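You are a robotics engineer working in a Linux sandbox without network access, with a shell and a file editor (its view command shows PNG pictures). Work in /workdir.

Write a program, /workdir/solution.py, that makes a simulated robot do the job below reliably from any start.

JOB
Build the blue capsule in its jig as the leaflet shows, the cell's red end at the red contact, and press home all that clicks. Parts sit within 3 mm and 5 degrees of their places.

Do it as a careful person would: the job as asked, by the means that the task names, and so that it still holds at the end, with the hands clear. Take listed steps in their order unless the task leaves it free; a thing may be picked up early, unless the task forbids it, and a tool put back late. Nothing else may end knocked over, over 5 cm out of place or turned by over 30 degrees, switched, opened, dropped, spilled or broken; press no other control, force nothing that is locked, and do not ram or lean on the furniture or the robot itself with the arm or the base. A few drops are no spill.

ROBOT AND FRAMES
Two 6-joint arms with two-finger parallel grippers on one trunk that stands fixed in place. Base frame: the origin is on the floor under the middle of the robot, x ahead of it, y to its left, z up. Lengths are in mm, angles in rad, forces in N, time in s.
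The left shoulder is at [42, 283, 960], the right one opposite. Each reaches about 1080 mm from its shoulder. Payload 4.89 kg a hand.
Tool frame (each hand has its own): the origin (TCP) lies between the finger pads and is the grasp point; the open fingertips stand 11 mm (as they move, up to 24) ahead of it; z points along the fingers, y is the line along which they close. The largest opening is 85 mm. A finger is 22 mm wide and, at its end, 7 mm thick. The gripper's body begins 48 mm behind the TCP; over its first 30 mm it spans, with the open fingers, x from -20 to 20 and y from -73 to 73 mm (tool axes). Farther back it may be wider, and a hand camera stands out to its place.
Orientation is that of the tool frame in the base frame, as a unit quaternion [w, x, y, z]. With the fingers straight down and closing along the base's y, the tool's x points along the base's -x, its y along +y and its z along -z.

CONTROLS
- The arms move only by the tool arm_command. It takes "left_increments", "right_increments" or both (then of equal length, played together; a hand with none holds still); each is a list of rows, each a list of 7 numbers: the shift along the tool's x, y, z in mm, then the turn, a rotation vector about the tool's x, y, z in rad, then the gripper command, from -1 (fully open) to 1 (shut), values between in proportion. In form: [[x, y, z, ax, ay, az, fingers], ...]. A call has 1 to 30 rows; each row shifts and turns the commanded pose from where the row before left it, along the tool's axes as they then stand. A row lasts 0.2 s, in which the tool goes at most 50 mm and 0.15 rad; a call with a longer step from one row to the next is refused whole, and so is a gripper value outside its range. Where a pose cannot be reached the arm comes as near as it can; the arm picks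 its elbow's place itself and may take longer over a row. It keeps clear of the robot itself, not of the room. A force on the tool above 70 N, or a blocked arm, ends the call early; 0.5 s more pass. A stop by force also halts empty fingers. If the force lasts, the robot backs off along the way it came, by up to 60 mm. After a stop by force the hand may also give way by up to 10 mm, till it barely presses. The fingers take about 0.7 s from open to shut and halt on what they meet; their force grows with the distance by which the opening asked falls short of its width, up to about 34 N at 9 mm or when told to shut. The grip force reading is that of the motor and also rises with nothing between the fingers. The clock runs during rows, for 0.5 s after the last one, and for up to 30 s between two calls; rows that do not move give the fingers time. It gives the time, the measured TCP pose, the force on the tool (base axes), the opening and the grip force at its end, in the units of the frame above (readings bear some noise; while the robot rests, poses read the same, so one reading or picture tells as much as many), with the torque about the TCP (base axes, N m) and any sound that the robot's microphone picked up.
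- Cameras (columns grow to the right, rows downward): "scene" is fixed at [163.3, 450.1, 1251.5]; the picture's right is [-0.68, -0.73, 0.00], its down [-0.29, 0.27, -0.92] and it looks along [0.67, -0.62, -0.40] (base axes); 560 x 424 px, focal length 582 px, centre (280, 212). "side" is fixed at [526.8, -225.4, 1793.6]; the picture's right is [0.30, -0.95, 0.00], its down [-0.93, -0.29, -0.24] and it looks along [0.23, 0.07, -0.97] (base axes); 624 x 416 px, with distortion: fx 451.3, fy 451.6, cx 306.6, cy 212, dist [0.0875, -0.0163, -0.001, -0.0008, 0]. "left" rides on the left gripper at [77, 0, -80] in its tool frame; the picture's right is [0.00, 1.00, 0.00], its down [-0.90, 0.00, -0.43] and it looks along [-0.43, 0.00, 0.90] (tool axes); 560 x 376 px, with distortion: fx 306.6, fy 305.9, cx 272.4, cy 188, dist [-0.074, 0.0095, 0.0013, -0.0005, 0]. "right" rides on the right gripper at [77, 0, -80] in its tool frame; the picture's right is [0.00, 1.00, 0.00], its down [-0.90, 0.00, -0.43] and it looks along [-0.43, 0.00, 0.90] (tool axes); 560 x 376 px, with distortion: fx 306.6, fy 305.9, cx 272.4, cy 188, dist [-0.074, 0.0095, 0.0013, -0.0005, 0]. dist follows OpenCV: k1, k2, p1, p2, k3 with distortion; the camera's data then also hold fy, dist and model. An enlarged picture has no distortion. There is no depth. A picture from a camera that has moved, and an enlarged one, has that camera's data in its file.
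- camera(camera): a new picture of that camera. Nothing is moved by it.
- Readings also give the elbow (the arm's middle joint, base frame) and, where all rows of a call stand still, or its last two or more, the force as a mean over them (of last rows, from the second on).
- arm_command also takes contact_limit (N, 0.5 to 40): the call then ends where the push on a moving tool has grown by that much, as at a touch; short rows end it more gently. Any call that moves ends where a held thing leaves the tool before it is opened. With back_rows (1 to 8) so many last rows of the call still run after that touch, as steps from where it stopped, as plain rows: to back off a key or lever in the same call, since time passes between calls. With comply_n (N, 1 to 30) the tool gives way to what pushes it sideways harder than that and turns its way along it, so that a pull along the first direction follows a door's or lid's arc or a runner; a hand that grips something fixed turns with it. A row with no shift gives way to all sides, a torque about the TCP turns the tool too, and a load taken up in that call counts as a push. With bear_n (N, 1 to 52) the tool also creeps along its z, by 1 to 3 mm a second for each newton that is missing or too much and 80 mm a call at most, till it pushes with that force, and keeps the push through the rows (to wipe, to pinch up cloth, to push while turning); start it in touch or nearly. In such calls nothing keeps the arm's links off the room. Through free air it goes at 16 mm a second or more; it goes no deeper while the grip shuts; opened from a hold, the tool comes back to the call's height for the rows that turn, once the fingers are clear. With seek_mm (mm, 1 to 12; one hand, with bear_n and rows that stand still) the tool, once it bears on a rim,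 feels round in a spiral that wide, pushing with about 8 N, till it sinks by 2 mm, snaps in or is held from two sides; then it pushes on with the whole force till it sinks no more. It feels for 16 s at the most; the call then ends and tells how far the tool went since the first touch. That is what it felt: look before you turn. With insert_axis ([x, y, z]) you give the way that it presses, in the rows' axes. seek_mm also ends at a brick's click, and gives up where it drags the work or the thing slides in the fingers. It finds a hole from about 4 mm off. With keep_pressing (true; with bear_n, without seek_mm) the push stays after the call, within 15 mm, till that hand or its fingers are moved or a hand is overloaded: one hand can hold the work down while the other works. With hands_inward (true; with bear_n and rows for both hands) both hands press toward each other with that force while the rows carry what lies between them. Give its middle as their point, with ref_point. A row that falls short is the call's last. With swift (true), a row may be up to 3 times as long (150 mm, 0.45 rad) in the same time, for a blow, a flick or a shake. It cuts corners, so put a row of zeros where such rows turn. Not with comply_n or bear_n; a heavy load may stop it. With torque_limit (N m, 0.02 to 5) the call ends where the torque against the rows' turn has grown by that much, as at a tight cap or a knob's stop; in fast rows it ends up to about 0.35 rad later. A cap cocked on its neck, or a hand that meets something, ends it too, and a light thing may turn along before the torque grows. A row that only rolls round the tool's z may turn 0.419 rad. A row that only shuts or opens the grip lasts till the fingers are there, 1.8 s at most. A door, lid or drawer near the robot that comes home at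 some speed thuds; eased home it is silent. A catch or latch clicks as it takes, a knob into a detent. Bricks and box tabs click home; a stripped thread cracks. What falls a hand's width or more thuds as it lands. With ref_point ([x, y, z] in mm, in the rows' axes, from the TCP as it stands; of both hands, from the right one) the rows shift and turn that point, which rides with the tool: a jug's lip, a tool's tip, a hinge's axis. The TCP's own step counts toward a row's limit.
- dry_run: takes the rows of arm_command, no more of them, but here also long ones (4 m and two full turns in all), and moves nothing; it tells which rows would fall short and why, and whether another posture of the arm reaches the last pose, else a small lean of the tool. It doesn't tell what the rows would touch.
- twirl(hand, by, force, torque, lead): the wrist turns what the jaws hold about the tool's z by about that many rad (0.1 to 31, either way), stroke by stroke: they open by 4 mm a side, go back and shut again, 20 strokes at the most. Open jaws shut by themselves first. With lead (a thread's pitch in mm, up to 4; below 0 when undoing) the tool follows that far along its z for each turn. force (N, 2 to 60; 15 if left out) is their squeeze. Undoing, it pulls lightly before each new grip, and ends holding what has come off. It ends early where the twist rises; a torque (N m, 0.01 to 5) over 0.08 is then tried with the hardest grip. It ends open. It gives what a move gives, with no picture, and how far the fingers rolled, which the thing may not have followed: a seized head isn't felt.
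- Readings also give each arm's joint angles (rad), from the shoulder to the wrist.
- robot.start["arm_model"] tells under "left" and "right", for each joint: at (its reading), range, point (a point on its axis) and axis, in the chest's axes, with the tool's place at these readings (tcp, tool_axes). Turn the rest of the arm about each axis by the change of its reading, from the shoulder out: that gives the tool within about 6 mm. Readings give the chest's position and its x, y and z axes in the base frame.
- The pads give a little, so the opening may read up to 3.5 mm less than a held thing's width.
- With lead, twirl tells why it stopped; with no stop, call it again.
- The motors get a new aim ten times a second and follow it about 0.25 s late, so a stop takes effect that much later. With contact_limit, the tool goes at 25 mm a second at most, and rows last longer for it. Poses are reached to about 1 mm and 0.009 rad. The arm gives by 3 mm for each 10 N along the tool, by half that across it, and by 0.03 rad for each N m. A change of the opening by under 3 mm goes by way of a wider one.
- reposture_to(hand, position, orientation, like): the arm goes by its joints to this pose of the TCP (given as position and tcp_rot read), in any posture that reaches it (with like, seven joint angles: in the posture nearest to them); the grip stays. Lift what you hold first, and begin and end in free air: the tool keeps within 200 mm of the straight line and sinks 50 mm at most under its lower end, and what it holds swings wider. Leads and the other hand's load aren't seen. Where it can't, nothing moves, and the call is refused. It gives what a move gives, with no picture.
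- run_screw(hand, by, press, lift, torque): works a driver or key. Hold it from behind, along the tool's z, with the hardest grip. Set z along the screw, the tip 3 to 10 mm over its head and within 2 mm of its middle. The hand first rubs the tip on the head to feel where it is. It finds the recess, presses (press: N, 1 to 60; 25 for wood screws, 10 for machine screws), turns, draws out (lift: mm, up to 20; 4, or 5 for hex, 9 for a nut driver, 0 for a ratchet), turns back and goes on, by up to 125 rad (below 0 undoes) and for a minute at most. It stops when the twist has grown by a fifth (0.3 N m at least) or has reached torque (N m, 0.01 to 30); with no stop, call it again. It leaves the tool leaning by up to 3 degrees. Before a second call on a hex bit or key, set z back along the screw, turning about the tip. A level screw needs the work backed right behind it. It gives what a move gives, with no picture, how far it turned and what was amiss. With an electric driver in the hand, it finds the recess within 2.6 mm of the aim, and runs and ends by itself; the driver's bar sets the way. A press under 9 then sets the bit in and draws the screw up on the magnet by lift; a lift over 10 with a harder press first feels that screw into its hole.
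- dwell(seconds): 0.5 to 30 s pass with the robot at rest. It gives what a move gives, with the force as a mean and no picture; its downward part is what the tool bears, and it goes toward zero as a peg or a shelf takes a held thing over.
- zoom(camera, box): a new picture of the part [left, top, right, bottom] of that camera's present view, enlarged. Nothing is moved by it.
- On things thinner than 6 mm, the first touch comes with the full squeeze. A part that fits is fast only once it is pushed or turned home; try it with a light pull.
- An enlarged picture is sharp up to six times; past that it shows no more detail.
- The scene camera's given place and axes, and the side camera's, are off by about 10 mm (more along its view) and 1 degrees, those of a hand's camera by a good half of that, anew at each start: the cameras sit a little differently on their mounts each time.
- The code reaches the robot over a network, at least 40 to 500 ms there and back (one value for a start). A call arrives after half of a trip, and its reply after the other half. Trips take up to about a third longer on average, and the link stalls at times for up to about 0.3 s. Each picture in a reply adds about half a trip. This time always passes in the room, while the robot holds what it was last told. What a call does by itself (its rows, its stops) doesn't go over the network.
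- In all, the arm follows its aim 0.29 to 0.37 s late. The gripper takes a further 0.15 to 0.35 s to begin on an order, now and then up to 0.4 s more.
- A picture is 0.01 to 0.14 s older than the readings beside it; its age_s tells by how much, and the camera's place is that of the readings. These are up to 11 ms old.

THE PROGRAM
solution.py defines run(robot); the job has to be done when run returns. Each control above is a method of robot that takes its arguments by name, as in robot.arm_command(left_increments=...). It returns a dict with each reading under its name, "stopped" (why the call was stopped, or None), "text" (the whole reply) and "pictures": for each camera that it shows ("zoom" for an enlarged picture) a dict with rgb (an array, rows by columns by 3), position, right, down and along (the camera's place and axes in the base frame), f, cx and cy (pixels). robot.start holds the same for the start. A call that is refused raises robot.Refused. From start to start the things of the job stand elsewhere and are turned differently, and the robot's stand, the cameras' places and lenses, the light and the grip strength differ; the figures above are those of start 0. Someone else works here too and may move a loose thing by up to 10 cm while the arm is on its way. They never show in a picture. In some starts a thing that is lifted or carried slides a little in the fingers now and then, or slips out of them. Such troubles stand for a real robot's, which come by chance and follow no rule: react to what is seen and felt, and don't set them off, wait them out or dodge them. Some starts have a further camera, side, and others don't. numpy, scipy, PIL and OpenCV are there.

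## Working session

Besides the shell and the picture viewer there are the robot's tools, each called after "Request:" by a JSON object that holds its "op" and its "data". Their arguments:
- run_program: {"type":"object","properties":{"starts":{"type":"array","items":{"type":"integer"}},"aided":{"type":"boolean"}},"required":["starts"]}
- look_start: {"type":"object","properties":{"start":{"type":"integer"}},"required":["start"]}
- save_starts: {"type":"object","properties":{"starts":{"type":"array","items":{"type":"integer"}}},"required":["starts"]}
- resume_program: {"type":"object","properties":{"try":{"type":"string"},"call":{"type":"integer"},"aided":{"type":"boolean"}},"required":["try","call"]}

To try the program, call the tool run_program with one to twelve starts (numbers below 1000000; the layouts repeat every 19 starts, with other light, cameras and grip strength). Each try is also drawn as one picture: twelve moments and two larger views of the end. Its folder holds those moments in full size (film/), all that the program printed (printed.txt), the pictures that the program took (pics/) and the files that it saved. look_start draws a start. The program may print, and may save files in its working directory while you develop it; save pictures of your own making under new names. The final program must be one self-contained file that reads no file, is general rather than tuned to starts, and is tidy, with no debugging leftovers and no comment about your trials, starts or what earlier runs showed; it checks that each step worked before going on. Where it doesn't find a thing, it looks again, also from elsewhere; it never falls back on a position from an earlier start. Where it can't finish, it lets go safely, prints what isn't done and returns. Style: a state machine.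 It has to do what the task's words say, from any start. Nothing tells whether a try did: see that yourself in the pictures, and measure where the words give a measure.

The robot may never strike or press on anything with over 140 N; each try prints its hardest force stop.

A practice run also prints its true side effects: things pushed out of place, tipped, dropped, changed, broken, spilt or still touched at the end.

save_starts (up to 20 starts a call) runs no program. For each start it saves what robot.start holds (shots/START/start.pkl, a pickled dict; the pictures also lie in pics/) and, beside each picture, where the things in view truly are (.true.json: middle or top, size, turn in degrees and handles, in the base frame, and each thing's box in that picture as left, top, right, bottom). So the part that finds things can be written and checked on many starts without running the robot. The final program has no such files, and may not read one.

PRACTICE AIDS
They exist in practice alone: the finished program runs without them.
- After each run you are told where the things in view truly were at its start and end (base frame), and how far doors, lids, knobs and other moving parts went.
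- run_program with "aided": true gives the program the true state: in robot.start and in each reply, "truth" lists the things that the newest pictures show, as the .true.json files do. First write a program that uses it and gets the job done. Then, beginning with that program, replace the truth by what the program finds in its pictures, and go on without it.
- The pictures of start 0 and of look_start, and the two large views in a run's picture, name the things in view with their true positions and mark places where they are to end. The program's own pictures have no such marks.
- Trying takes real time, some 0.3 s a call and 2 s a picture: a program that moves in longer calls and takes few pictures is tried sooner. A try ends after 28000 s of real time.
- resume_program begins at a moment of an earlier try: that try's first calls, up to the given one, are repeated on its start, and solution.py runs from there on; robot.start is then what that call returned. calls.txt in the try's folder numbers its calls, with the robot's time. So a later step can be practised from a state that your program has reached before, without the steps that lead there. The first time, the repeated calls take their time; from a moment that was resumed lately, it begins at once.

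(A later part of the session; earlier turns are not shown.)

```bash
cd /workdir && cat src/70_job.py
```

```text
# ----------------------------------------------------------------------------- the job

MOST_TROUBLES, MOST_SEARCHES = 10, 6  # in one step
HOVER_HEIGHT = 20.0
NUDGES = np.r_[np.zeros((1, 3)), 0.9 * direction(around(4)), 1.5 * direction(around(4) + np.pi / 4)]


class Job:
    """The state machine. Each state is a method that gives the state to go on with."""

    def __init__(self, robot):
        self.bench = Bench()
        self.hands = self.right, self.left = [Fitter(robot, name, self.bench) for name in ("right", "left")]
        self.right.other, self.left.other = self.left, self.right
        self.overviews = {}
        self.shell = None
        self.scans = 0
        self.built = []  # the parts that are in their places, in the order of the steps
        self.part = self.plan = self.hand = None
        self.begin_step()

    def begin_step(self):
        self.troubles = self.searches = self.ferries = 0
        self.clicked = False
        self.misses = []  # places where the part was expected but not found

    def look_round(self):
        """Finds the table's colour, the leaflet and, roughly, the lower shell in its jig."""
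        bench = self.bench
        middle = np.r_[WORK_AREA.mean(0), bench.level] + 55
        for hand in self.hands:
            hand.park()
        for hand in self.hands[::-1]:
            hand.other.park()
            views = self.overviews[hand] = []
            for eye in np.array([[470, -330, 1200], [470, -130, 1200]]) * hand.mirror:
                camera = pose(eye, axes_from(Z, middle - eye) @ CAMERA_AIMS[0])
                hand.travel(camera @ inverse(CAMERA_MOUNT), FULL_OPENING)
                views.append(hand.look(middle, 620))
            hand.camera.table_colour = table_colour(views, bench.level)
            for view in views:
                view.gauge_exposure()
        self.place_leaflet()
        bench.screen(views, middle, np.inf)
        shells = [recognise(LOWER_SHELL, views, view.on_level(pixel, bench.level + 25), 30, -np.inf)
                  for view in views for pixel in blobs(view, "blue", 4000, 30000, bench.level)]
        for shell in shells:
            shell.grade = min(shell.grade, fitted(JIG, views, shell.at).grade + 0.25)
        if not shells or best_of(shells).grade < 0.35:
            raise Trouble("the jig is not in sight")
        self.shell = best_of(shells)
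        return self.calibrate

    def place_leaflet(self):
        points = np.concatenate([stereo_points(*views) for views in self.overviews.values()])
        self.bench.leaflet = leaflet_shape(points, self.bench.level)

    def calibrate(self):
        """Fits each camera's seat on its hand, and the shell's pose, to views from all round."""
        bench, shell = self.bench, self.shell
        for hand in self.hands:
            bench.things = [shell, Thing(JIG, shell.at)]
            hand.other.park()
            views = []
            for roll, distance in ((0, 210), (1.2, 300), (2.4, 220), (2.4, 400), (0, 280), (-1.2, 220),
                                   (-2.4, 300), (-2.4, 200), (0, 380)):
                hand.go_and_see(shell.middle, [distance, distance + 90], lambda tools, sights: (
                    np.abs(hand.angles(tools)[3] - roll) + sameness(sights, views, shell.middle)))
                views.append(hand.look(shell.middle, 190))
            cameras = [hand.camera]
            at, _ = refine(SHELL_HULL, views, shell.at, (28, 22, 17, 13, 10, 7, 5, 3), cameras=cameras)
            at = best_of(fitted(LOWER_SHELL, views, at @ half_turn, (3, 2, 1, 0.7), cameras=cameras)
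                         for half_turn in spin(around(2)[:, None] * Z)).at
            at, support = refine(LOWER_SHELL.shape, views, at, (2, 1, 0.7, 0.5, 0.3, 0.3), cameras=cameras)
            if support < 0.55:
                hand.camera.error = pose()
                raise Trouble(f"the {hand.name} camera could not be calibrated")
            if hand is self.right:
                shell.at = pose(at[:3, 3], swing(at[:3, 2], Z) @ at[:3, :3])
                bench.level = at[2, 3] + JIG.shape.corners[:, 2].min()
            hand.shift_readings(shell.middle - apply(at, LOWER_SHELL.shape.middle))
        self.place_leaflet()
        return self.survey

    def panoramas(self, area, count):
        """Views from above of overlapping strips of an area; from other places each time."""
        views, half_width = [], min(225, np.ptp(area[:, 1]) / 2)
        for y in np.linspace(area[1, 1] - half_width, area[0, 1] + half_width, count):
            strip = np.c_[area[:, 0], [y - half_width, y + half_width]]
            middle = np.r_[strip.mean(0), self.bench.level + 10]
            hand = self.nearest_hand(middle)
            hand.other.park()
            wanted = direction(2.4 * self.scans, 0.4 * (self.scans > 0))
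            hand.go_and_see(middle, [470, 410], lambda tools, sights: (
                2 * angle_between(sights, wanted) - np.abs(tools[:, 0, 1])
                + 3 * sameness(sights, views, middle, 0.4)), CAMERA_AIMS[:1])
            views.append(Panorama(hand, strip, self.bench.level))
        self.scans += 1
        return views

    def nearest_hand(self, place):
        return min(self.hands, key=lambda hand: length(place - hand.base))

    def survey(self):
        """Finds the loose parts and the blocks all over the table."""
        bench = self.bench
        views = self.panoramas(WORK_AREA, 5)
        for view in views:
            bench.extend_table(view.table)
        bench.things = bench.things[:2] + self.built
        self.take_stock(views)
        bench.unseen = 42.0
        return self.next_step

    def take_stock(self, views):
        """Adds to the known things those that are lacking and that the views show."""
        for kind in BLOCKS[::-1] + sorted(PARTS, key=lambda kind: -kind.shape.radius):
            wanted = (max(sum(step.kind is kind for step in STEPS), 1)
                      - sum(thing.kind is kind for thing in self.bench.things))
            if wanted > 0:
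                barred = self.misses[-2:] if kind is self.step.kind and self.searches % 3 else []
                self.bench.things += sightings(self.bench, views, kind, wanted, barred)[:wanted]
        log('  stock', '; '.join(f'{t.kind.name} {t.middle.round()} {t.grade:.2f}' for t in self.bench.things[2:] if t not in self.built))

    @property
    def step(self):
        return STEPS[len(self.built)]

    @property
    def base(self):
        return next(thing for thing in [self.shell] + self.built if thing.kind is self.step.base)

    @property
    def seat(self):
        return self.base.at @ self.step.seat

    def seated(self, at, height=2.0):
        """Whether the part, at this pose, is in its seat or no higher than this above it."""
        kind = self.step.kind
        shift, _ = kind.offset(at, self.seat)
        tilt = angle_between(at[:3, 2], kind.nearest(self.seat, at)[:3, 2])
        return length(shift[:2]) < 2.2 and -2 < shift[2] < height and tilt < 0.05 + 0.02 * height

    def next_step(self):
        if len(self.built) == len(STEPS):
            return self.finish
        loose = [thing for thing in self.bench.things if thing.kind is self.step.kind and thing not in self.built]
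        if not loose:
            return self.search
        self.part = min(loose, key=lambda thing: thing.middle @ self.base.at[:3, 0])
        return self.locate

    def search(self):
        """Looks for a missing part: round where it should have been, or else all over the table."""
        self.searches += 1
        if self.searches > MOST_SEARCHES:
            return self.give_up
        if not self.misses or self.searches % 2 == 0:
            return self.survey
        middle = np.clip(self.misses[-1][:2], WORK_AREA[0] + 170, WORK_AREA[1] - 170)
        self.take_stock(self.panoramas(middle + [[-190], [190]], 2))
        return self.next_step

    def locate(self, doubt=14):
        """Looks closely at how the part lies."""
        bench, part = self.bench, self.part
        hand, place, radius = self.nearest_hand(part.middle), part.middle, part.kind.shape.radius + doubt
        hand.other.park()
        views = bench.screen(hand.inspect(place, radius), place, radius, but=[part])
        if (np.abs(apply(inverse(self.shell.at), place))[:2] < SHELL_HULL.corners.max(0)[:2] + doubt).all():
            for view in views:
                view.lights = SHADY
        seen = recognise(part.kind, views, place, doubt, bench.level, bench.terrain(but=[part]))
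        log('  located', part.kind.name, pstr(seen.at), seen.grade, 'moved', seen.middle - part.middle)
        shots('loc', views, [(part.kind.shape, seen.at)]); keep('loc', self, views)
        if seen.grade < (0.35 if self.seated(seen.at) else 0.5):
            bench.things.remove(part)
            self.misses.append(place)
            return self.search
        part.at, part.grade = seen.at, seen.grade
        if self.seated(part.at):
            return self.press_home if self.step.press_points and not self.clicked else self.tick_off
        return self.choose_grasp

    def choose_grasp(self):
        """Plans to fit the part at once, or first to put it down where and how it is easier to take."""
        part, kind = self.part, self.part.kind
        self.plan = plan_carry(self.hands, part, shifted(self.seat, -Z) @ kind.symmetries, kind.grasps)
        self.plan = self.plan._replace(goal=None)
        on_side = spin(direction(around(4)) * np.pi / 2) @ kind.rest
        for ways_up, extra in ((kind.rest, 2.5), (on_side, 6.0)):
            if self.plan.cost < 2 + extra + 3 * self.ferries:
                break
            for spot in itertools.islice(free_spots(self.bench, self.hands, part), 2):
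                plan = plan_carry(self.hands, part, resting_poses(kind, spot, ways_up),
                                  kind.grasps + (kind.odd_grasps if ways_up is on_side else []))
                if plan.cost + extra + 3 * self.ferries < self.plan.cost:
                    self.plan = plan._replace(cost=plan.cost + extra + 3 * self.ferries)
                if plan.hand:
                    break
        if not self.plan.hand:
            raise Trouble(f"there is no way to take the {kind.name}")
        log('  plan', self.plan.cost, self.plan.hand.name, 'tilt', np.degrees(angle_between(self.plan.pick[:3,2],-Z)), 'tip', apply(inverse(part.at)@self.plan.pick, Z*tip_length(self.plan.width)), '' if self.plan.goal is None else 'FERRY '+pstr(self.plan.goal))
        return self.pick

    def pick(self):
        """Goes over the part, makes sure that it is still there, and takes it."""
        part, plan = self.part, self.plan
        hand = self.hand = plan.hand
        hand.other.park()
        hand.travel(shifted(plan.pick, hand.clear_of(part, plan.pick)), plan.width + PICK_PLAY)
        radius = part.kind.shape.radius
        view, = self.bench.screen([hand.look(part.middle, 2 * radius + 25, SHADY)], part.middle, radius, [part])
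        support = anchor(view, part.kind.shape, part.at)
        log('  hover support', support)
        if support < 0.35:
            raise Trouble(f"the {part.kind.name} is no longer where it was")
        hand.take(part, plan)
        log('  took', hand.opening, plan.width)
        if plan.goal is not None:
            return self.set_down
        return self.find_legs if part.kind is BEEPER else self.carry

    def set_down(self):
        hand, goal = self.hand, self.plan.goal
        hand.other.park()
        hand.travel(hand.tool_for(shifted(goal, 12 * Z)))
        hand.lower(goal, 3, 1.5)
        hand.release(PICK_PLAY)
        self.ferries += 1
        return self.locate

    def put_aside(self):
        """Puts down a part that can't be fitted as it is held."""
        hand, kind = self.hand, self.part.kind
        for ways_up in (kind.rest, spin(direction(around(4)) * np.pi / 2) @ kind.rest, pose(axes=hand.load_at[:3, :3])):
            for spot in itertools.islice(free_spots(self.bench, self.hands, self.part), 2):
                goal = hand.handiest(resting_poses(kind, spot, ways_up))
                if goal is not None:
                    self.plan = self.plan._replace(goal=goal)
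                    return self.set_down
        raise Trouble(f"there is no place to put down the {kind.name}")

    def find_legs(self):
        """The beeper's legs hide under it, so its underside is shown to the other camera."""
        hand = self.hand
        hand.travel(hand.compose(np.array([720, -60, self.bench.level + 150]) * hand.mirror,
                                 *np.array([-0.2, 0.9, hand.angles(hand.aim)[3]])))
        middle = apply(hand.load_at, BEEPER.shape.middle)
        hand.other.go_and_see(middle, [230, 300, 380], lambda tools, sights: (
            3 * np.abs(angle_between(sights, hand.load_at[:3, 2]) - 2.2)))
        views = [each.look(middle, 45) for each in (hand, hand.other)]
        hand.gauge_load(views)
        poses = hand.load_at @ spin(around(60)[:, None] * Z / 2)
        anchor(views[1], BEEPER.shape, hand.load_at)
        brightness = views[1].tones(views[1].colours(views[1].pixels(apply(poses, LEG_ROOTS))))[..., 0].mean(1)
        brightness = ndimage.gaussian_filter1d(brightness, 2, mode="wrap")
        log('    legs', brightness[::3]); shots('legs', views, [(BEEPER.shape, poses[brightness.argmax()])])
        if np.ptp(brightness) < 0.3:
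            raise Trouble("the beeper's legs are not in sight")
        hand.load.at = inverse(hand.at) @ poses[brightness.argmax()]
        hand.other.park()
        return self.carry

    def hover(self):
        """The tool pose that holds the part a little above its seat, turned the handiest way."""
        hand, kind = self.hand, self.part.kind
        goal = hand.handiest(np.r_[[kind.nearest(self.seat, hand.load_at)], self.seat @ kind.symmetries])
        return None if goal is None else hand.tool_for(shifted(goal, (self.step.depth + HOVER_HEIGHT) * Z))

    def carry(self):
        """Brings the part over its seat, and the other hand's camera beside it."""
        hand, shape, hover = self.hand, self.part.kind.shape, self.hover()
        if hover is None:
            return self.put_aside
        hand.other.park()
        hand.travel(hover)
        distance, askew = max(210, 2.4 * shape.radius), 0.7 if shape.radius > 30 else 0.15
        hand.other.go_and_see(
            apply(hand.load_at, shape.middle) - 8 * Z, [distance, distance + 70, distance + 160],
            lambda tools, sights: (2 * np.abs(angle_between(sights, Z) - 1.1)
                                   + 3 * (np.abs(sights @ hand.at[:3, 1]) - askew) ** 2))
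        return self.align

    def align(self):
        """Measures with both cameras how the part is held against its base, and sets it right."""
        hand, base, shape = self.hand, self.base, self.part.kind.shape
        for _ in range(3):
            middle = apply(hand.load_at, shape.middle)
            views = [each.look(middle - 10 * Z, 1.6 * shape.radius + 55, SHADY) for each in (hand, hand.other)]
            keep('hand', self, views)
            for view in self.bench.screen(views, middle, 60, but=[base]):
                view.screens = np.r_[view.screens, apply(hand.load_at, shape.triangles)]
            if base.kind is BOARD:
                at, s = refine(BOARD.shape, views, base.at, (1.5, 1, 0.7, 0.4), (0.5, 0.5, 0.1, 0.002, 0.002, 0.02))
                log('    board', s, BOARD.offset(at, base.at))
                base.at = at
            for view in views:
                c0=view.centre.copy()
                s=anchor(view, base.kind.shape, base.at)
                log('    anchor', s, (view.centre-c0)/view.focal*length(view.eye-middle))
            hand.gauge_load(self.bench.screen(views, middle, shape.radius))
            shots('hand', views, [(shape, hand.load_at), (base.kind.shape, base.at)])
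            hover = self.hover()
            if hover is None:
                return self.put_aside
            change = inverse(hand.aim) @ hover
            shift, twist = length(change[:3, 3]), length(rotvec(change[:3, :3]))
            if twist > 0.2:
                return self.carry
            hand.move(hover, step=10)
            if shift < 3 and twist < 0.06:
                return self.insert
        raise Trouble(f"the {self.part.kind.name} does not lie still in the fingers")

    def insert(self):
        """Feels the part into its guides with a light touch, and only then pushes it home."""
        hand, step = self.hand, self.step
        goal = step.kind.nearest(self.seat, hand.load_at)
        clicks = hand.clicks
        if hand.feel((2 - HOVER_HEIGHT) * Z, 4, step=4):
            raise Trouble(f"the {step.kind.name} met something over its seat")
        for nudge in NUDGES:
            if nudge.any():
                hand.move(shifted(hand.aim, 3 * Z), step=2)
                hand.move(hand.tool_for(shifted(goal, nudge + (step.depth + 1) * Z)), step=2)
            height = hand.lower(goal, 5, 1 + step.depth / 25)
            if height < step.depth - 1.8:
                break
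            height = hand.lower(goal, min(step.force, 10), 1 + step.depth / 25)
            if height < step.depth - 1.8:
                break
        else:
            raise Trouble(f"the {step.kind.name} does not enter its guides")
        for force in (0.6 * step.force, step.force):
            if height > 0.9 or step.press_points and hand.clicks == clicks:
                height = hand.lower(goal, force, 1 + height / 25)
        if height > (2.5 if step.press_points else 1.5):
            raise Trouble(f"the {step.kind.name} sticks {height:.0f} mm above its seat")
        if not step.press_points: hand.lower(goal, 25, 1)
        self.clicked = hand.clicks > clicks
        hand.release()
        return self.tick_off if self.clicked else self.press_home if step.press_points else self.check

    def press_home(self):
        part = self.part
        for along in self.step.press_points:
            point = part.middle + along * self.shell.at[:3, 0]
            point[2] = self.bench.terrain().heights(point, 4)
            self.hand.press(point, self.step.force + 6)
        self.clicked = True
        return self.check

    def check(self):
        """Sees from both cameras whether the part sits in its seat."""
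        part, radius = self.part, self.part.kind.shape.radius
        views = [hand.look(part.middle, 1.6 * radius + 45, SHADY) for hand in self.hands if hand.faces(part.middle)]
        seen = fitted(part.kind, self.bench.screen(views, part.middle, radius, but=[part]), part.at, (3, 2, 1.2, 0.7, 0.4))
        log('  seated?', seen.grade, part.kind.offset(seen.at, self.seat), self.seated(seen.at))
        shots('seat', views, [(part.kind.shape, seen.at)]); keep('seat', self, views)
        if seen.grade < 0.3 or not self.seated(seen.at):
            raise Trouble(f"the {part.kind.name} is not seen in its seat")
        part.at = seen.at
        return self.tick_off

    def tick_off(self):
        if self.part.kind is not BOARD:
            self.part.at = self.seat
        self.built.append(self.part)
        self.begin_step()
        return self.next_step

    def recover(self):
        """Gets the hands clear after a trouble, and takes up the step from what is then the case."""
        for hand in self.hands:
            hand.back_off()
            if hand.load and not hand.holds():
                part, hand.load.at, hand.load = hand.load, hand.load_at, None
                part.at = shifted(part.at, (self.bench.terrain().heights(part.middle, 0) + 8 - part.middle[2]) * Z)
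                self.bench.things.append(part)
                return self.look_under
            if hand.load:
                return self.carry if self.troubles % 3 and self.plan.goal is None else self.put_aside
        return self.next_step

    def look_under(self):
        """Looks for a part that has fallen, under where the hand was."""
        return self.locate(doubt=35)

    def give_up(self):
        print("Not done:", ", ".join(step.kind.name for step in STEPS[len(self.built):]))
        return self.finish

    def finish(self):
        for hand in self.hands:
            hand.park()

    def after_trouble(self, state, trouble):
        print(f"{state.__name__}: {trouble}")
        log('TROUBLE', trouble)
        self.troubles += 1
        if self.troubles > MOST_TROUBLES:
            return None if state in (self.give_up, self.finish) else self.give_up
        return self.look_round if state in (self.look_round, self.calibrate) else self.recover
```

```bash
cd /workdir && cat src/10_geometry.py src/20_shapes.py src/25_models.py src/27_gripper.py
```

```text
"""Builds the blue capsule in its jig, step by step as the leaflet shows.

Every thing is known by a small solid model, which is fitted to the edges and colours in
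the pictures of the hand cameras. Lengths are in mm, poses are 4 x 4 matrices.
"""
import collections
import functools
import itertools
import re

import cv2
import numpy as np
from scipy import ndimage
from scipy.spatial import cKDTree
from scipy.spatial.transform import Rotation

# ---------------------------------------------------------------------------- geometry

X, Y, Z = np.eye(3)


def unit(v):
    v = np.asarray(v, float)
    return v / np.maximum(np.linalg.norm(v, axis=-1, keepdims=True), 1e-9)


def length(v):
    return np.linalg.norm(v, axis=-1)


def dot(a, b):
    return np.einsum("...i,...i->...", a, b)


def wrap(angle):
    return (angle + np.pi) % (2 * np.pi) - np.pi


def turn(vector):
    return Rotation.from_rotvec(np.reshape(vector, (-1, 3))).as_matrix().reshape(np.shape(vector) + (3,))


def rotvec(matrix):
    return Rotation.from_matrix(matrix).as_rotvec()


def pose(position=(0, 0, 0), axes=np.eye(3)):
    position, axes = np.asarray(position, float), np.asarray(axes, float)
    result = np.zeros(np.broadcast_shapes(position.shape[:-1], axes.shape[:-2]) + (4, 4))
    result[..., :3, :3], result[..., :3, 3], result[..., 3, 3] = axes, position, 1
    return result


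def spin(rotation_vector):
    return pose(axes=turn(rotation_vector))


def inverse(at):
    return np.linalg.inv(at)


def apply(at, points):
    """Points carried by a pose; a stack of poses gives a set of points for each."""
    origin = at[..., None, :3, 3] if np.ndim(points) > 1 else at[..., :3, 3]
    return points @ np.swapaxes(at[..., :3, :3], -1, -2) + origin


def shifted(at, shift):
    return pose(at[..., :3, 3] + shift, at[..., :3, :3])


def angle_between(a, b):
    return np.arccos(np.clip(dot(unit(a), unit(b)), -1, 1))


def swing(a, b):
    """The shortest turn that takes direction a to direction b."""
    axis = np.cross(a, b)
    if length(axis) < 1e-6:
        axis = np.cross(a, X if abs(unit(a)[0]) < 0.9 else Y)
    return turn(unit(axis) * angle_between(a, b))


def direction(azimuth, slant=np.pi / 2):
    """The unit vector at this azimuth and this angle from straight up."""
    azimuth, slant = np.broadcast_arrays(azimuth, slant)
    return np.stack([np.cos(azimuth) * np.sin(slant), np.sin(azimuth) * np.sin(slant),
                     np.cos(slant)], -1)


def azimuth_of(v):
    return np.arctan2(v[..., 1], v[..., 0])


def axes_from(y, z):
    """Axes with this z, and with y as near to the given one as can be."""
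    y, z = np.broadcast_arrays(y, unit(z))
    x = unit(np.cross(y, z))
    return np.stack([x, np.cross(z, x), z], -1)


def grid(*values):
    """All combinations of the values, as one flat array for each."""
    return [column.ravel() for column in np.meshgrid(*values, indexing="ij")]


def around(count):
    return np.arange(count) * 2 * np.pi / count


def all_directions(count):
    """Directions spread evenly over the sphere, from straight up to straight down."""
    return direction(np.arange(count) * np.pi * (3 - np.sqrt(5)), np.arccos(np.linspace(1, -1, count)))
# ------------------------------------------------------------------------ solid models

# A tone is a colour against the table's: log brightness, log red/green, log blue/green.
# Each paint has its tone in shade, its tone in glare, and the spread round the line between them.
PAINTS = {
    "any": ((0, 0, 0), (1, 0, 0), (99, 99, 99)),
    "table": ((-0.05, 0, 0), (0.05, 0, 0), (0.09, 0.015, 0.02)),
    "blue": ((-1.1, -0.2, 0.78), (-0.5, -0.12, 0.52), (0.35, 0.07, 0.12)),
    "green": ((-0.85, -0.52, -0.27), (-0.35, -0.26, -0.1), (0.25, 0.065, 0.1)),
    "red": ((-0.85, 0.75, -0.03), (-0.25, 0.42, 0.03), (0.25, 0.105, 0.08)),
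    "orange": ((-0.75, 0.5, -0.56), (-0.25, 0.36, -0.42), (0.22, 0.07, 0.09)),
    "brass": ((-0.85, 0.05, -0.35), (0.3, 0.025, -0.27), (0.2, 0.035, 0.075)),
    "black": ((-2.1, -0.01, 0), (-1.05, -0.01, 0.04), (0.14, 0.035, 0.06)),
    "gloss black": ((-2.1, -0.01, 0), (-0.7, -0.02, 0.08), (0.14, 0.035, 0.06)),
    "grey": ((-0.85, -0.02, 0), (-0.3, -0.03, 0.05), (0.085, 0.018, 0.035)),
    "slate": ((-1.1, -0.04, 0.08), (-0.58, -0.05, 0.1), (0.12, 0.03, 0.05)),
    "white": ((-0.45, -0.01, 0), (0.15, -0.02, 0.08), (0.15, 0.035, 0.05)),
    "steel": ((-0.5, -0.03, 0), (0.2, -0.02, 0.05), (0.18, 0.06, 0.1)),
}
SHADES, GLARES, SPREADS = np.array(list(PAINTS.values()), np.float32).transpose(1, 0, 2)
PAINT = {name: index for index, name in enumerate(PAINTS)}
SIGHT_LINES = all_directions(200)


def outline(half_x, half_y, radius):
    """The corners of a rounded rectangle, a circle or a rectangle, counterclockwise."""
    if half_x == half_y == radius:
        return direction(around(32))[:, :2] * radius * 1.003
    steps = np.linspace(0, np.pi / 2, 9) if radius else np.zeros(1)
    corners = np.array([[1, 1], [-1, 1], [-1, -1], [1, -1]]) * [half_x - radius, half_y - radius]
    return np.concatenate([corner + radius * direction(steps + index * np.pi / 2)[:, :2]
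                           for index, corner in enumerate(corners)])


def loft(paint, rings, at=pose(), closed=True):
    """Painted faces over rings (z, half x, half y, corner radius[, paint from here on])."""
    loops, faces = [], []
    for z, half_x, half_y, radius, *next_paint in rings:
        corners = outline(half_x, half_y, radius)
        loops.append(apply(at, np.c_[corners, np.full(len(corners), z)]))
        if len(loops) > 1:
            low, high = loops[-2:]
            faces += [(np.array([low[i - 1], low[i], high[i], high[i - 1]]), paint)
                      for i in range(len(low))]
        elif closed:
            faces.append((loops[0][::-1], paint))
        paint = next_paint[0] if next_paint else paint
    return faces + [(loops[-1], paint)] * closed


def lathe(paint, profile, x=0.0, y=0.0, closed=True):
    """A turned piece with a profile of (z, radius[, paint from here on])."""
    return loft(paint, [(z, r, r, r, *rest) for z, r, *rest in profile], pose([x, y, 0]), closed)


def box(paint, x, y, half_x, half_y, bottom, top):
    return loft(paint, [(z, half_x, half_y, 0) for z in (bottom, top)], pose([x, y, 0]))


def patch(paint, x, y, z, half_x, half_y=None, down=False):
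    """A flat mark on a level face: a disc, or a rectangle where half_y is given."""
    corners = outline(half_x, half_y, 0) if half_y else outline(half_x, half_x, half_x)
    corners = np.c_[corners + [x, y], np.full(len(corners), z + (-0.02 if down else 0.02))]
    return [(corners[::-1] if down else corners, paint)]


def hidden(points, triangles, slack=0.3):
    """Which points lie behind a triangle, as seen from the origin."""
    a, b, c = triangles.transpose(1, 0, 2)
    volume = dot(a, np.cross(b, c))
    facing = volume < -1e-3
    if not facing.any() or not len(points):
        return np.zeros(len(points), bool)
    a, b, c, volume = a[facing], b[facing], c[facing], volume[facing, None]
    u, v, w = (points @ (np.cross(p, q) / volume).T for p, q in ((b, c), (c, a), (a, b)))
    behind = u + v + w > 1 + slack / length(points)[:, None]
    return (behind & (u > 0) & (v > 0) & (w > 0)).any(1)


def thinned(items, most):
    return items[np.linspace(0, len(items) - 1, most).astype(int)] if len(items) > most else items


def triangles_of(faces):
    return np.array([corners[[0, i, i + 1]] for corners, _ in faces for i in range(1, len(corners) - 1)])


class Shape:
    """Painted faces, with points sampled along their edges and over their surface."""

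    def __init__(self, faces, spacing=1.0):
        sides = {}
        for corners, paint in faces:
            normal = unit(np.cross(corners, np.roll(corners, -1, 0)).sum(0))
            for a, b in zip(corners, np.roll(corners, -1, 0)):
                sides[tuple(a), tuple(b)] = normal, PAINT[paint]
        self.triangles = triangles_of(faces)
        self.triangle_paints = np.array([PAINT[paint] for corners, paint in faces for _ in corners[2:]])
        self.corners = np.unique(self.triangles.reshape(-1, 3), axis=0)
        self.middle = (self.corners.min(0) + self.corners.max(0)) / 2
        self.radius = length(self.corners - self.middle).max()
        self.sample_edges(sides, spacing)
        self.points, self.normals, self.paints = self.sample_surface(1500, favour_marks=0.4)

    def sample_edges(self, sides, spacing):
        rows, done, travelled = [], set(), 0.0
        for (a, b), left in sides.items():
            if (b, a) in done:
                continue
            done.add((a, b))
            right = sides.get((b, a), (-left[0], PAINT["any"]))
            a, run = np.array(a), np.subtract(b, a)
            size, tangent = length(run), unit(run)
            count = int((travelled + size) / spacing) - int(travelled / spacing)
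            travelled += size
            rows += [(a + run * (i + 0.5) / count, tangent, (left[0], right[0]), (left[1], right[1]))
                     for i in range(count)]
        self.edge_points, self.tangents, self.edge_normals, self.edge_paints = map(np.array, zip(*rows))
        self.painted = self.edge_paints[:, 0] != self.edge_paints[:, 1]
        self.sharp = dot(self.edge_normals[:, 0], self.edge_normals[:, 1]) < 0.8

    def sample_surface(self, count, favour_marks=0.0):
        """Random points with their normals and paints; rare paints may get more than their share."""
        random = np.random.default_rng(0)
        a, b, c = self.triangles.transpose(1, 0, 2)
        normals = np.cross(b - a, c - a)
        areas = length(normals)
        odds = areas / np.bincount(self.triangle_paints, areas)[self.triangle_paints] ** favour_marks
        chosen = random.choice(len(odds), count or int(areas.sum()), p=odds / odds.sum())
        points = np.einsum("nk,nki->ni", random.dirichlet(np.ones(3), len(chosen)), self.triangles[chosen])
        return points, unit(normals)[chosen], self.triangle_paints[chosen]

    def cloud(self):
        """About two points for each square mm."""
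        return np.concatenate([self.sample_surface(None)[0], self.edge_points], dtype=np.float32)

    def edges_from(self, eye, most):
        """The edge samples seen from this place, which of their two faces show, and their weights."""
        shown = dot(self.edge_normals, (eye - self.edge_points)[:, None]) > 0
        wanted = (shown[:, 0] != shown[:, 1]) | (shown[:, 0] & (self.sharp | self.painted))
        index = thinned(np.flatnonzero(wanted), 2 * most)
        lifted = self.edge_points[index] + 0.03 * self.edge_normals[index].sum(1)
        index = thinned(index[~hidden(lifted - eye, self.triangles - eye)], most)
        return index, shown[index], np.where(shown[index].all(1) & ~self.painted[index], 0.3, 1.0)

    def surface_from(self, eye, most):
        """The surface samples seen from this place, evenly spread over the picture."""
        facing = dot(self.normals, unit(eye - self.points))
        index = np.flatnonzero(facing > 0.1 + 0.9 * (np.arange(len(facing)) * 0.618 % 1))[:2 * most]
        return index[~hidden(self.points[index] - eye, self.triangles - eye, 0.005)][:most]

    def sketches(self):
        """For each of the sight lines, a few of the edge and surface samples that it shows."""
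        rows = []
        for eye in self.middle + SIGHT_LINES * (300 + 2 * self.radius):
            index, _, weight = self.edges_from(eye, 48)
            index, weight = np.resize(index, 48), np.resize(weight, 48)
            surface = np.resize(self.surface_from(eye, 32), 32)
            rows.append((np.r_[self.edge_points[index], self.points[surface]].T, self.tangents[index].T,
                         weight / weight.sum(), self.paints[surface]))
        *numbers, paints = map(np.array, zip(*rows))
        return *(array.astype(np.float32) for array in numbers), paints
# -------------------------------------------------------------------- the things of the job
# Each model stands upright on its origin. The lower shell's x runs toward its red contact.

POST_X, PILLAR_XS, PILLAR_Y = 74.2, (-52.1, 4.0), 15.45
SENSOR_X, CARTRIDGE_X = 28.6, 52.1
FLOOR_Z, RIM_Z, PILLAR_Z = 2.9, 26.0, 27.0
RADIO_SOCKET, BEEPER_SOCKET, SOCKET_Z = (2.0, 0.0), (26.0, 2.0), 8.0
LEG_ROOTS = np.stack(grid([-3, 3], [0], np.linspace(3.6, 5.4, 5)), -1)


def capsule_rings(profile):
    return [(z, 100 - inset, 28.75 - inset, 23.75 - inset) for z, inset in profile]


LOWER_WALL = [(0, 8), (1.1, 4), (4, 1.1), (8, 0), (RIM_Z, 0)]


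def lower_shell_faces():
    faces = loft("blue", capsule_rings(LOWER_WALL + [(RIM_Z, 2), (8, 2), (5.1, 3), (3, 5.1), (FLOOR_Z, 8)]))
    for side in (-1, 1):
        faces += lathe("blue", [(FLOOR_Z, 5.5), (46.6, 5.5), (47, 5.1), (47, 3.9), (45.8, 2.76), (35, 2.76)],
                       side * POST_X)
        faces += box("blue", side * 96.6, 0, 1, 4.5, 18, 31.4)
        for x in (-66.5, 66.5):
            faces += box("blue", x, side * 25.3, 4.5, 1, 18, 31.4)
        for x in PILLAR_XS:
            faces += lathe("blue", [(FLOOR_Z, 2.95), (PILLAR_Z, 2.95)], x, side * PILLAR_Y)
            faces += box("blue", x, side * 10.9, 3, 1.47, FLOOR_Z, 19)
    for x in PILLAR_XS:
        faces += lathe("blue", [(PILLAR_Z, 1.56), (30.7, 1.56), (32.5, 0.6)], x, -PILLAR_Y)
        faces += box("blue", x, 0, 3, 9.4, FLOOR_Z, 6)
    for x, bore in ((SENSOR_X, 11.42), (CARTRIDGE_X, 7.43)):
        faces += lathe("blue", [(FLOOR_Z, bore + 1.6), (13.8, bore + 1.6), (13.8, bore + 0.8), (13, bore),
                                (FLOOR_Z, bore)], x, closed=False)
    return (faces + box("red", 10.15, 0, 1.31, 5, FLOOR_Z, 20.2) + box("red", 10.88, 0, 0.58, 5, 20.21, 24)
            + box("steel", -58.98, 0, 0.58, 5, FLOOR_Z, 24))


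def jig_faces():
    faces = box("steel", 0, 0, 124, 54, -8, 0)
    for end in (-1, 1):
        faces += box("white", end * 104.2, 0, 3.9, 12, 0, 17)
        for side in (-1, 1):
            faces += box("white", end * 62, side * 33.2, 11, 3.9, 0, 17)
            faces += lathe("steel", [(0, 4.5), (3, 3)], end * 116, side * 46)
    return faces


def upper_shell_faces():
    fillet = [(16 + 10 * np.sin(a), 10 - 10 * np.cos(a)) for a in np.linspace(0, np.pi / 2, 5)]
    faces = loft("blue", capsule_rings([(20, 4), (16, 2), (0, 2), (0, 0)] + fillet))
    for x, radius in ((-POST_X, 3.05), (0, 6.4), (POST_X, 3.05)):
        faces += patch("any", x, 0, 26, radius)
    return faces


def board_faces():
    return (box("green", 0, 0, 37, 20, 0, 1.5) + box("steel", -23.06, 0, 9.65, 8.7, 1.5, 13.7)
            + patch("any", -29.1, -PILLAR_Y, 1.5, 1.86) + patch("any", 27.0, -PILLAR_Y, 1.5, 1.86)
            + box("white", *RADIO_SOCKET, 9.84, 6.75, 1.5, SOCKET_Z)
            + box("white", *BEEPER_SOCKET, 6.82, 6.82, 1.5, SOCKET_Z))


def radio_faces():
    blade = [(0, 0.7, 0.2, 0), (1.4, 2, 0.58, 0), (5.9, 2, 0.58, 0)]
    return (box("red", 0, 0, 9.8, 7.3, 5.9, 16.45) + patch("white", 0, -5.2, 16.45, 8, 0.93)
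            + loft("steel", blade, pose([5, 0, 0])) + loft("steel", blade, pose([-5, 0, 0], turn(Z * np.pi / 2))))


def beeper_faces():
    leg = [(0, 0.3), (1.5, 0.76), (5.8, 0.76)]
    return (lathe("black", [(5.8, 6.67), (6.1, 6.97), (15, 6.97), (15.6, 6.37)])
            + patch("steel", 0, 0, 15.6, 1.27) + lathe("steel", leg, -3) + lathe("steel", leg, 3))


def cell_faces():
    return (lathe("green", [(0, 8.35), (0.6, 8.95), (53.4, 8.95, "red"), (64.2, 8.95, "green"), (64.8, 8.35)])
            + patch("steel", 0, 0, 64.8, 4))


def sensor_faces():
    return lathe("brass", [(0, 9.95), (1, 10.95), (33, 10.95), (34, 9.95)]) + patch("gloss black", 0, 0, 34, 7.05)


def cartridge_faces():
    return lathe("white", [(0, 6), (1, 7), (12, 7, "orange"), (24, 7, "white"), (35, 7), (36, 6)])


def buffer_faces():
    return lathe("black", [(34.5, 5.9), (1.5, 5.9), (0, 7.4), (0, 11.1), (0.4, 11.5), (35.6, 11.5),
                           (36, 11.1), (36, 7.4), (34.5, 5.9)], closed=False)


def pin_faces():
    return lathe("grey", [(0, 1.5), (1.2, 2.46), (13.7, 2.46), (13.7, 6.4), (14.25, 6.96), (21.3, 6.96), (22.3, 6)])


def bung_faces():
    return lathe("black", [(0, 4.75), (1.3, 5.85), (5.57, 5.85), (5.57, 8.3), (6.75, 9.47), (13.37, 9.47),
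                           (14.57, 8.27)])
# ----------------------------------------------------------------------------- gripper

FULL_OPENING = 85.0
PAD_HALF_WIDTH, PAD_LENGTH, PAD_THICKNESS, PAD_CORNER = 11.0, 37.0, 7.0, 4.5
CAMERA_MOUNT = pose([77, 0, -80], axes_from([-0.9027, 0, -0.4302], [-0.4302, 0, 0.9027]))


def tip_length(opening):
    """How far the fingertips stand ahead of the TCP: they swing on an arc."""
    return np.sqrt(57.15 ** 2 - (opening / 2 - 5.9) ** 2) - 32.8


def finger_boxes(opening):
    """The pads and their backs, as boxes (pose, half sizes) in the tool frame."""
    half, tip = opening / 2, tip_length(opening)
    pad = (PAD_HALF_WIDTH, PAD_THICKNESS / 2, PAD_LENGTH / 2)
    return [piece for side in (-1, 1) for piece in (
        (pose([0, side * (half + pad[1]), tip - pad[2]]), pad),
        (pose([0, side * (half + 10), tip - 22]), (7.5, 3, 15.5)))]


def body_boxes(opening):
    """The fingers' links, the palm and the housing, as boxes in the tool frame."""
    half, tip = opening / 2, tip_length(opening)
    boxes = [(pose([0, 0, -74]), (20, 42, 26)), (pose([0, 0, -130]), (36, 36, 30)),
             (pose([-42, 0, -102]), (11, 16, 18))]
    links = [((half + 7, tip - 44), (13, -79), 18), ((half + 7, tip - 44), (half + 26, tip - 50), 14),
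             ((half + 26, tip - 50), (57 + half / 4, -63 - half / 1.8), 14)]
    for side in (-1, 1):
        for start, end, half_width in links:
            start, end = (np.array([0, side * y, z]) for y, z in (start, end))
            boxes.append((pose((start + end) / 2, axes_from(X, end - start)),
                          (6.5, half_width, length(end - start) / 2 + 6)))
    return boxes


def box_points(boxes, spacing):
    """Points on a regular mesh over the faces of these boxes."""
    points = []
    for at, halves in boxes:
        mesh = np.stack(grid(*(np.linspace(-1, 1, 2 + int(2 * half / spacing)) for half in halves)), -1)
        points.append(apply(at, mesh[np.abs(mesh).max(1) == 1] * halves))
    return np.concatenate(points)


@functools.lru_cache(64)
def fingertip_points(opening, spacing):
    points = box_points(finger_boxes(opening), spacing)
    return points[points[:, 2] > tip_length(opening) - 26]


@functools.lru_cache(64)
def body_points(opening):
    return box_points(body_boxes(opening) + [(CAMERA_MOUNT @ pose([0, 0, -19]), (15, 15, 17))], 22)


def hand_points(opening):
    return np.r_[box_points(finger_boxes(opening), 25), body_points(opening)]


def gripper_triangles(opening, margin=0.6):
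    return triangles_of([face for at, halves in finger_boxes(opening) + body_boxes(opening)
                         for x, y, z in [np.add(halves, margin)]
                         for face in loft("any", [(-z, x, y, 0), (z, x, y, 0)], at)])
```

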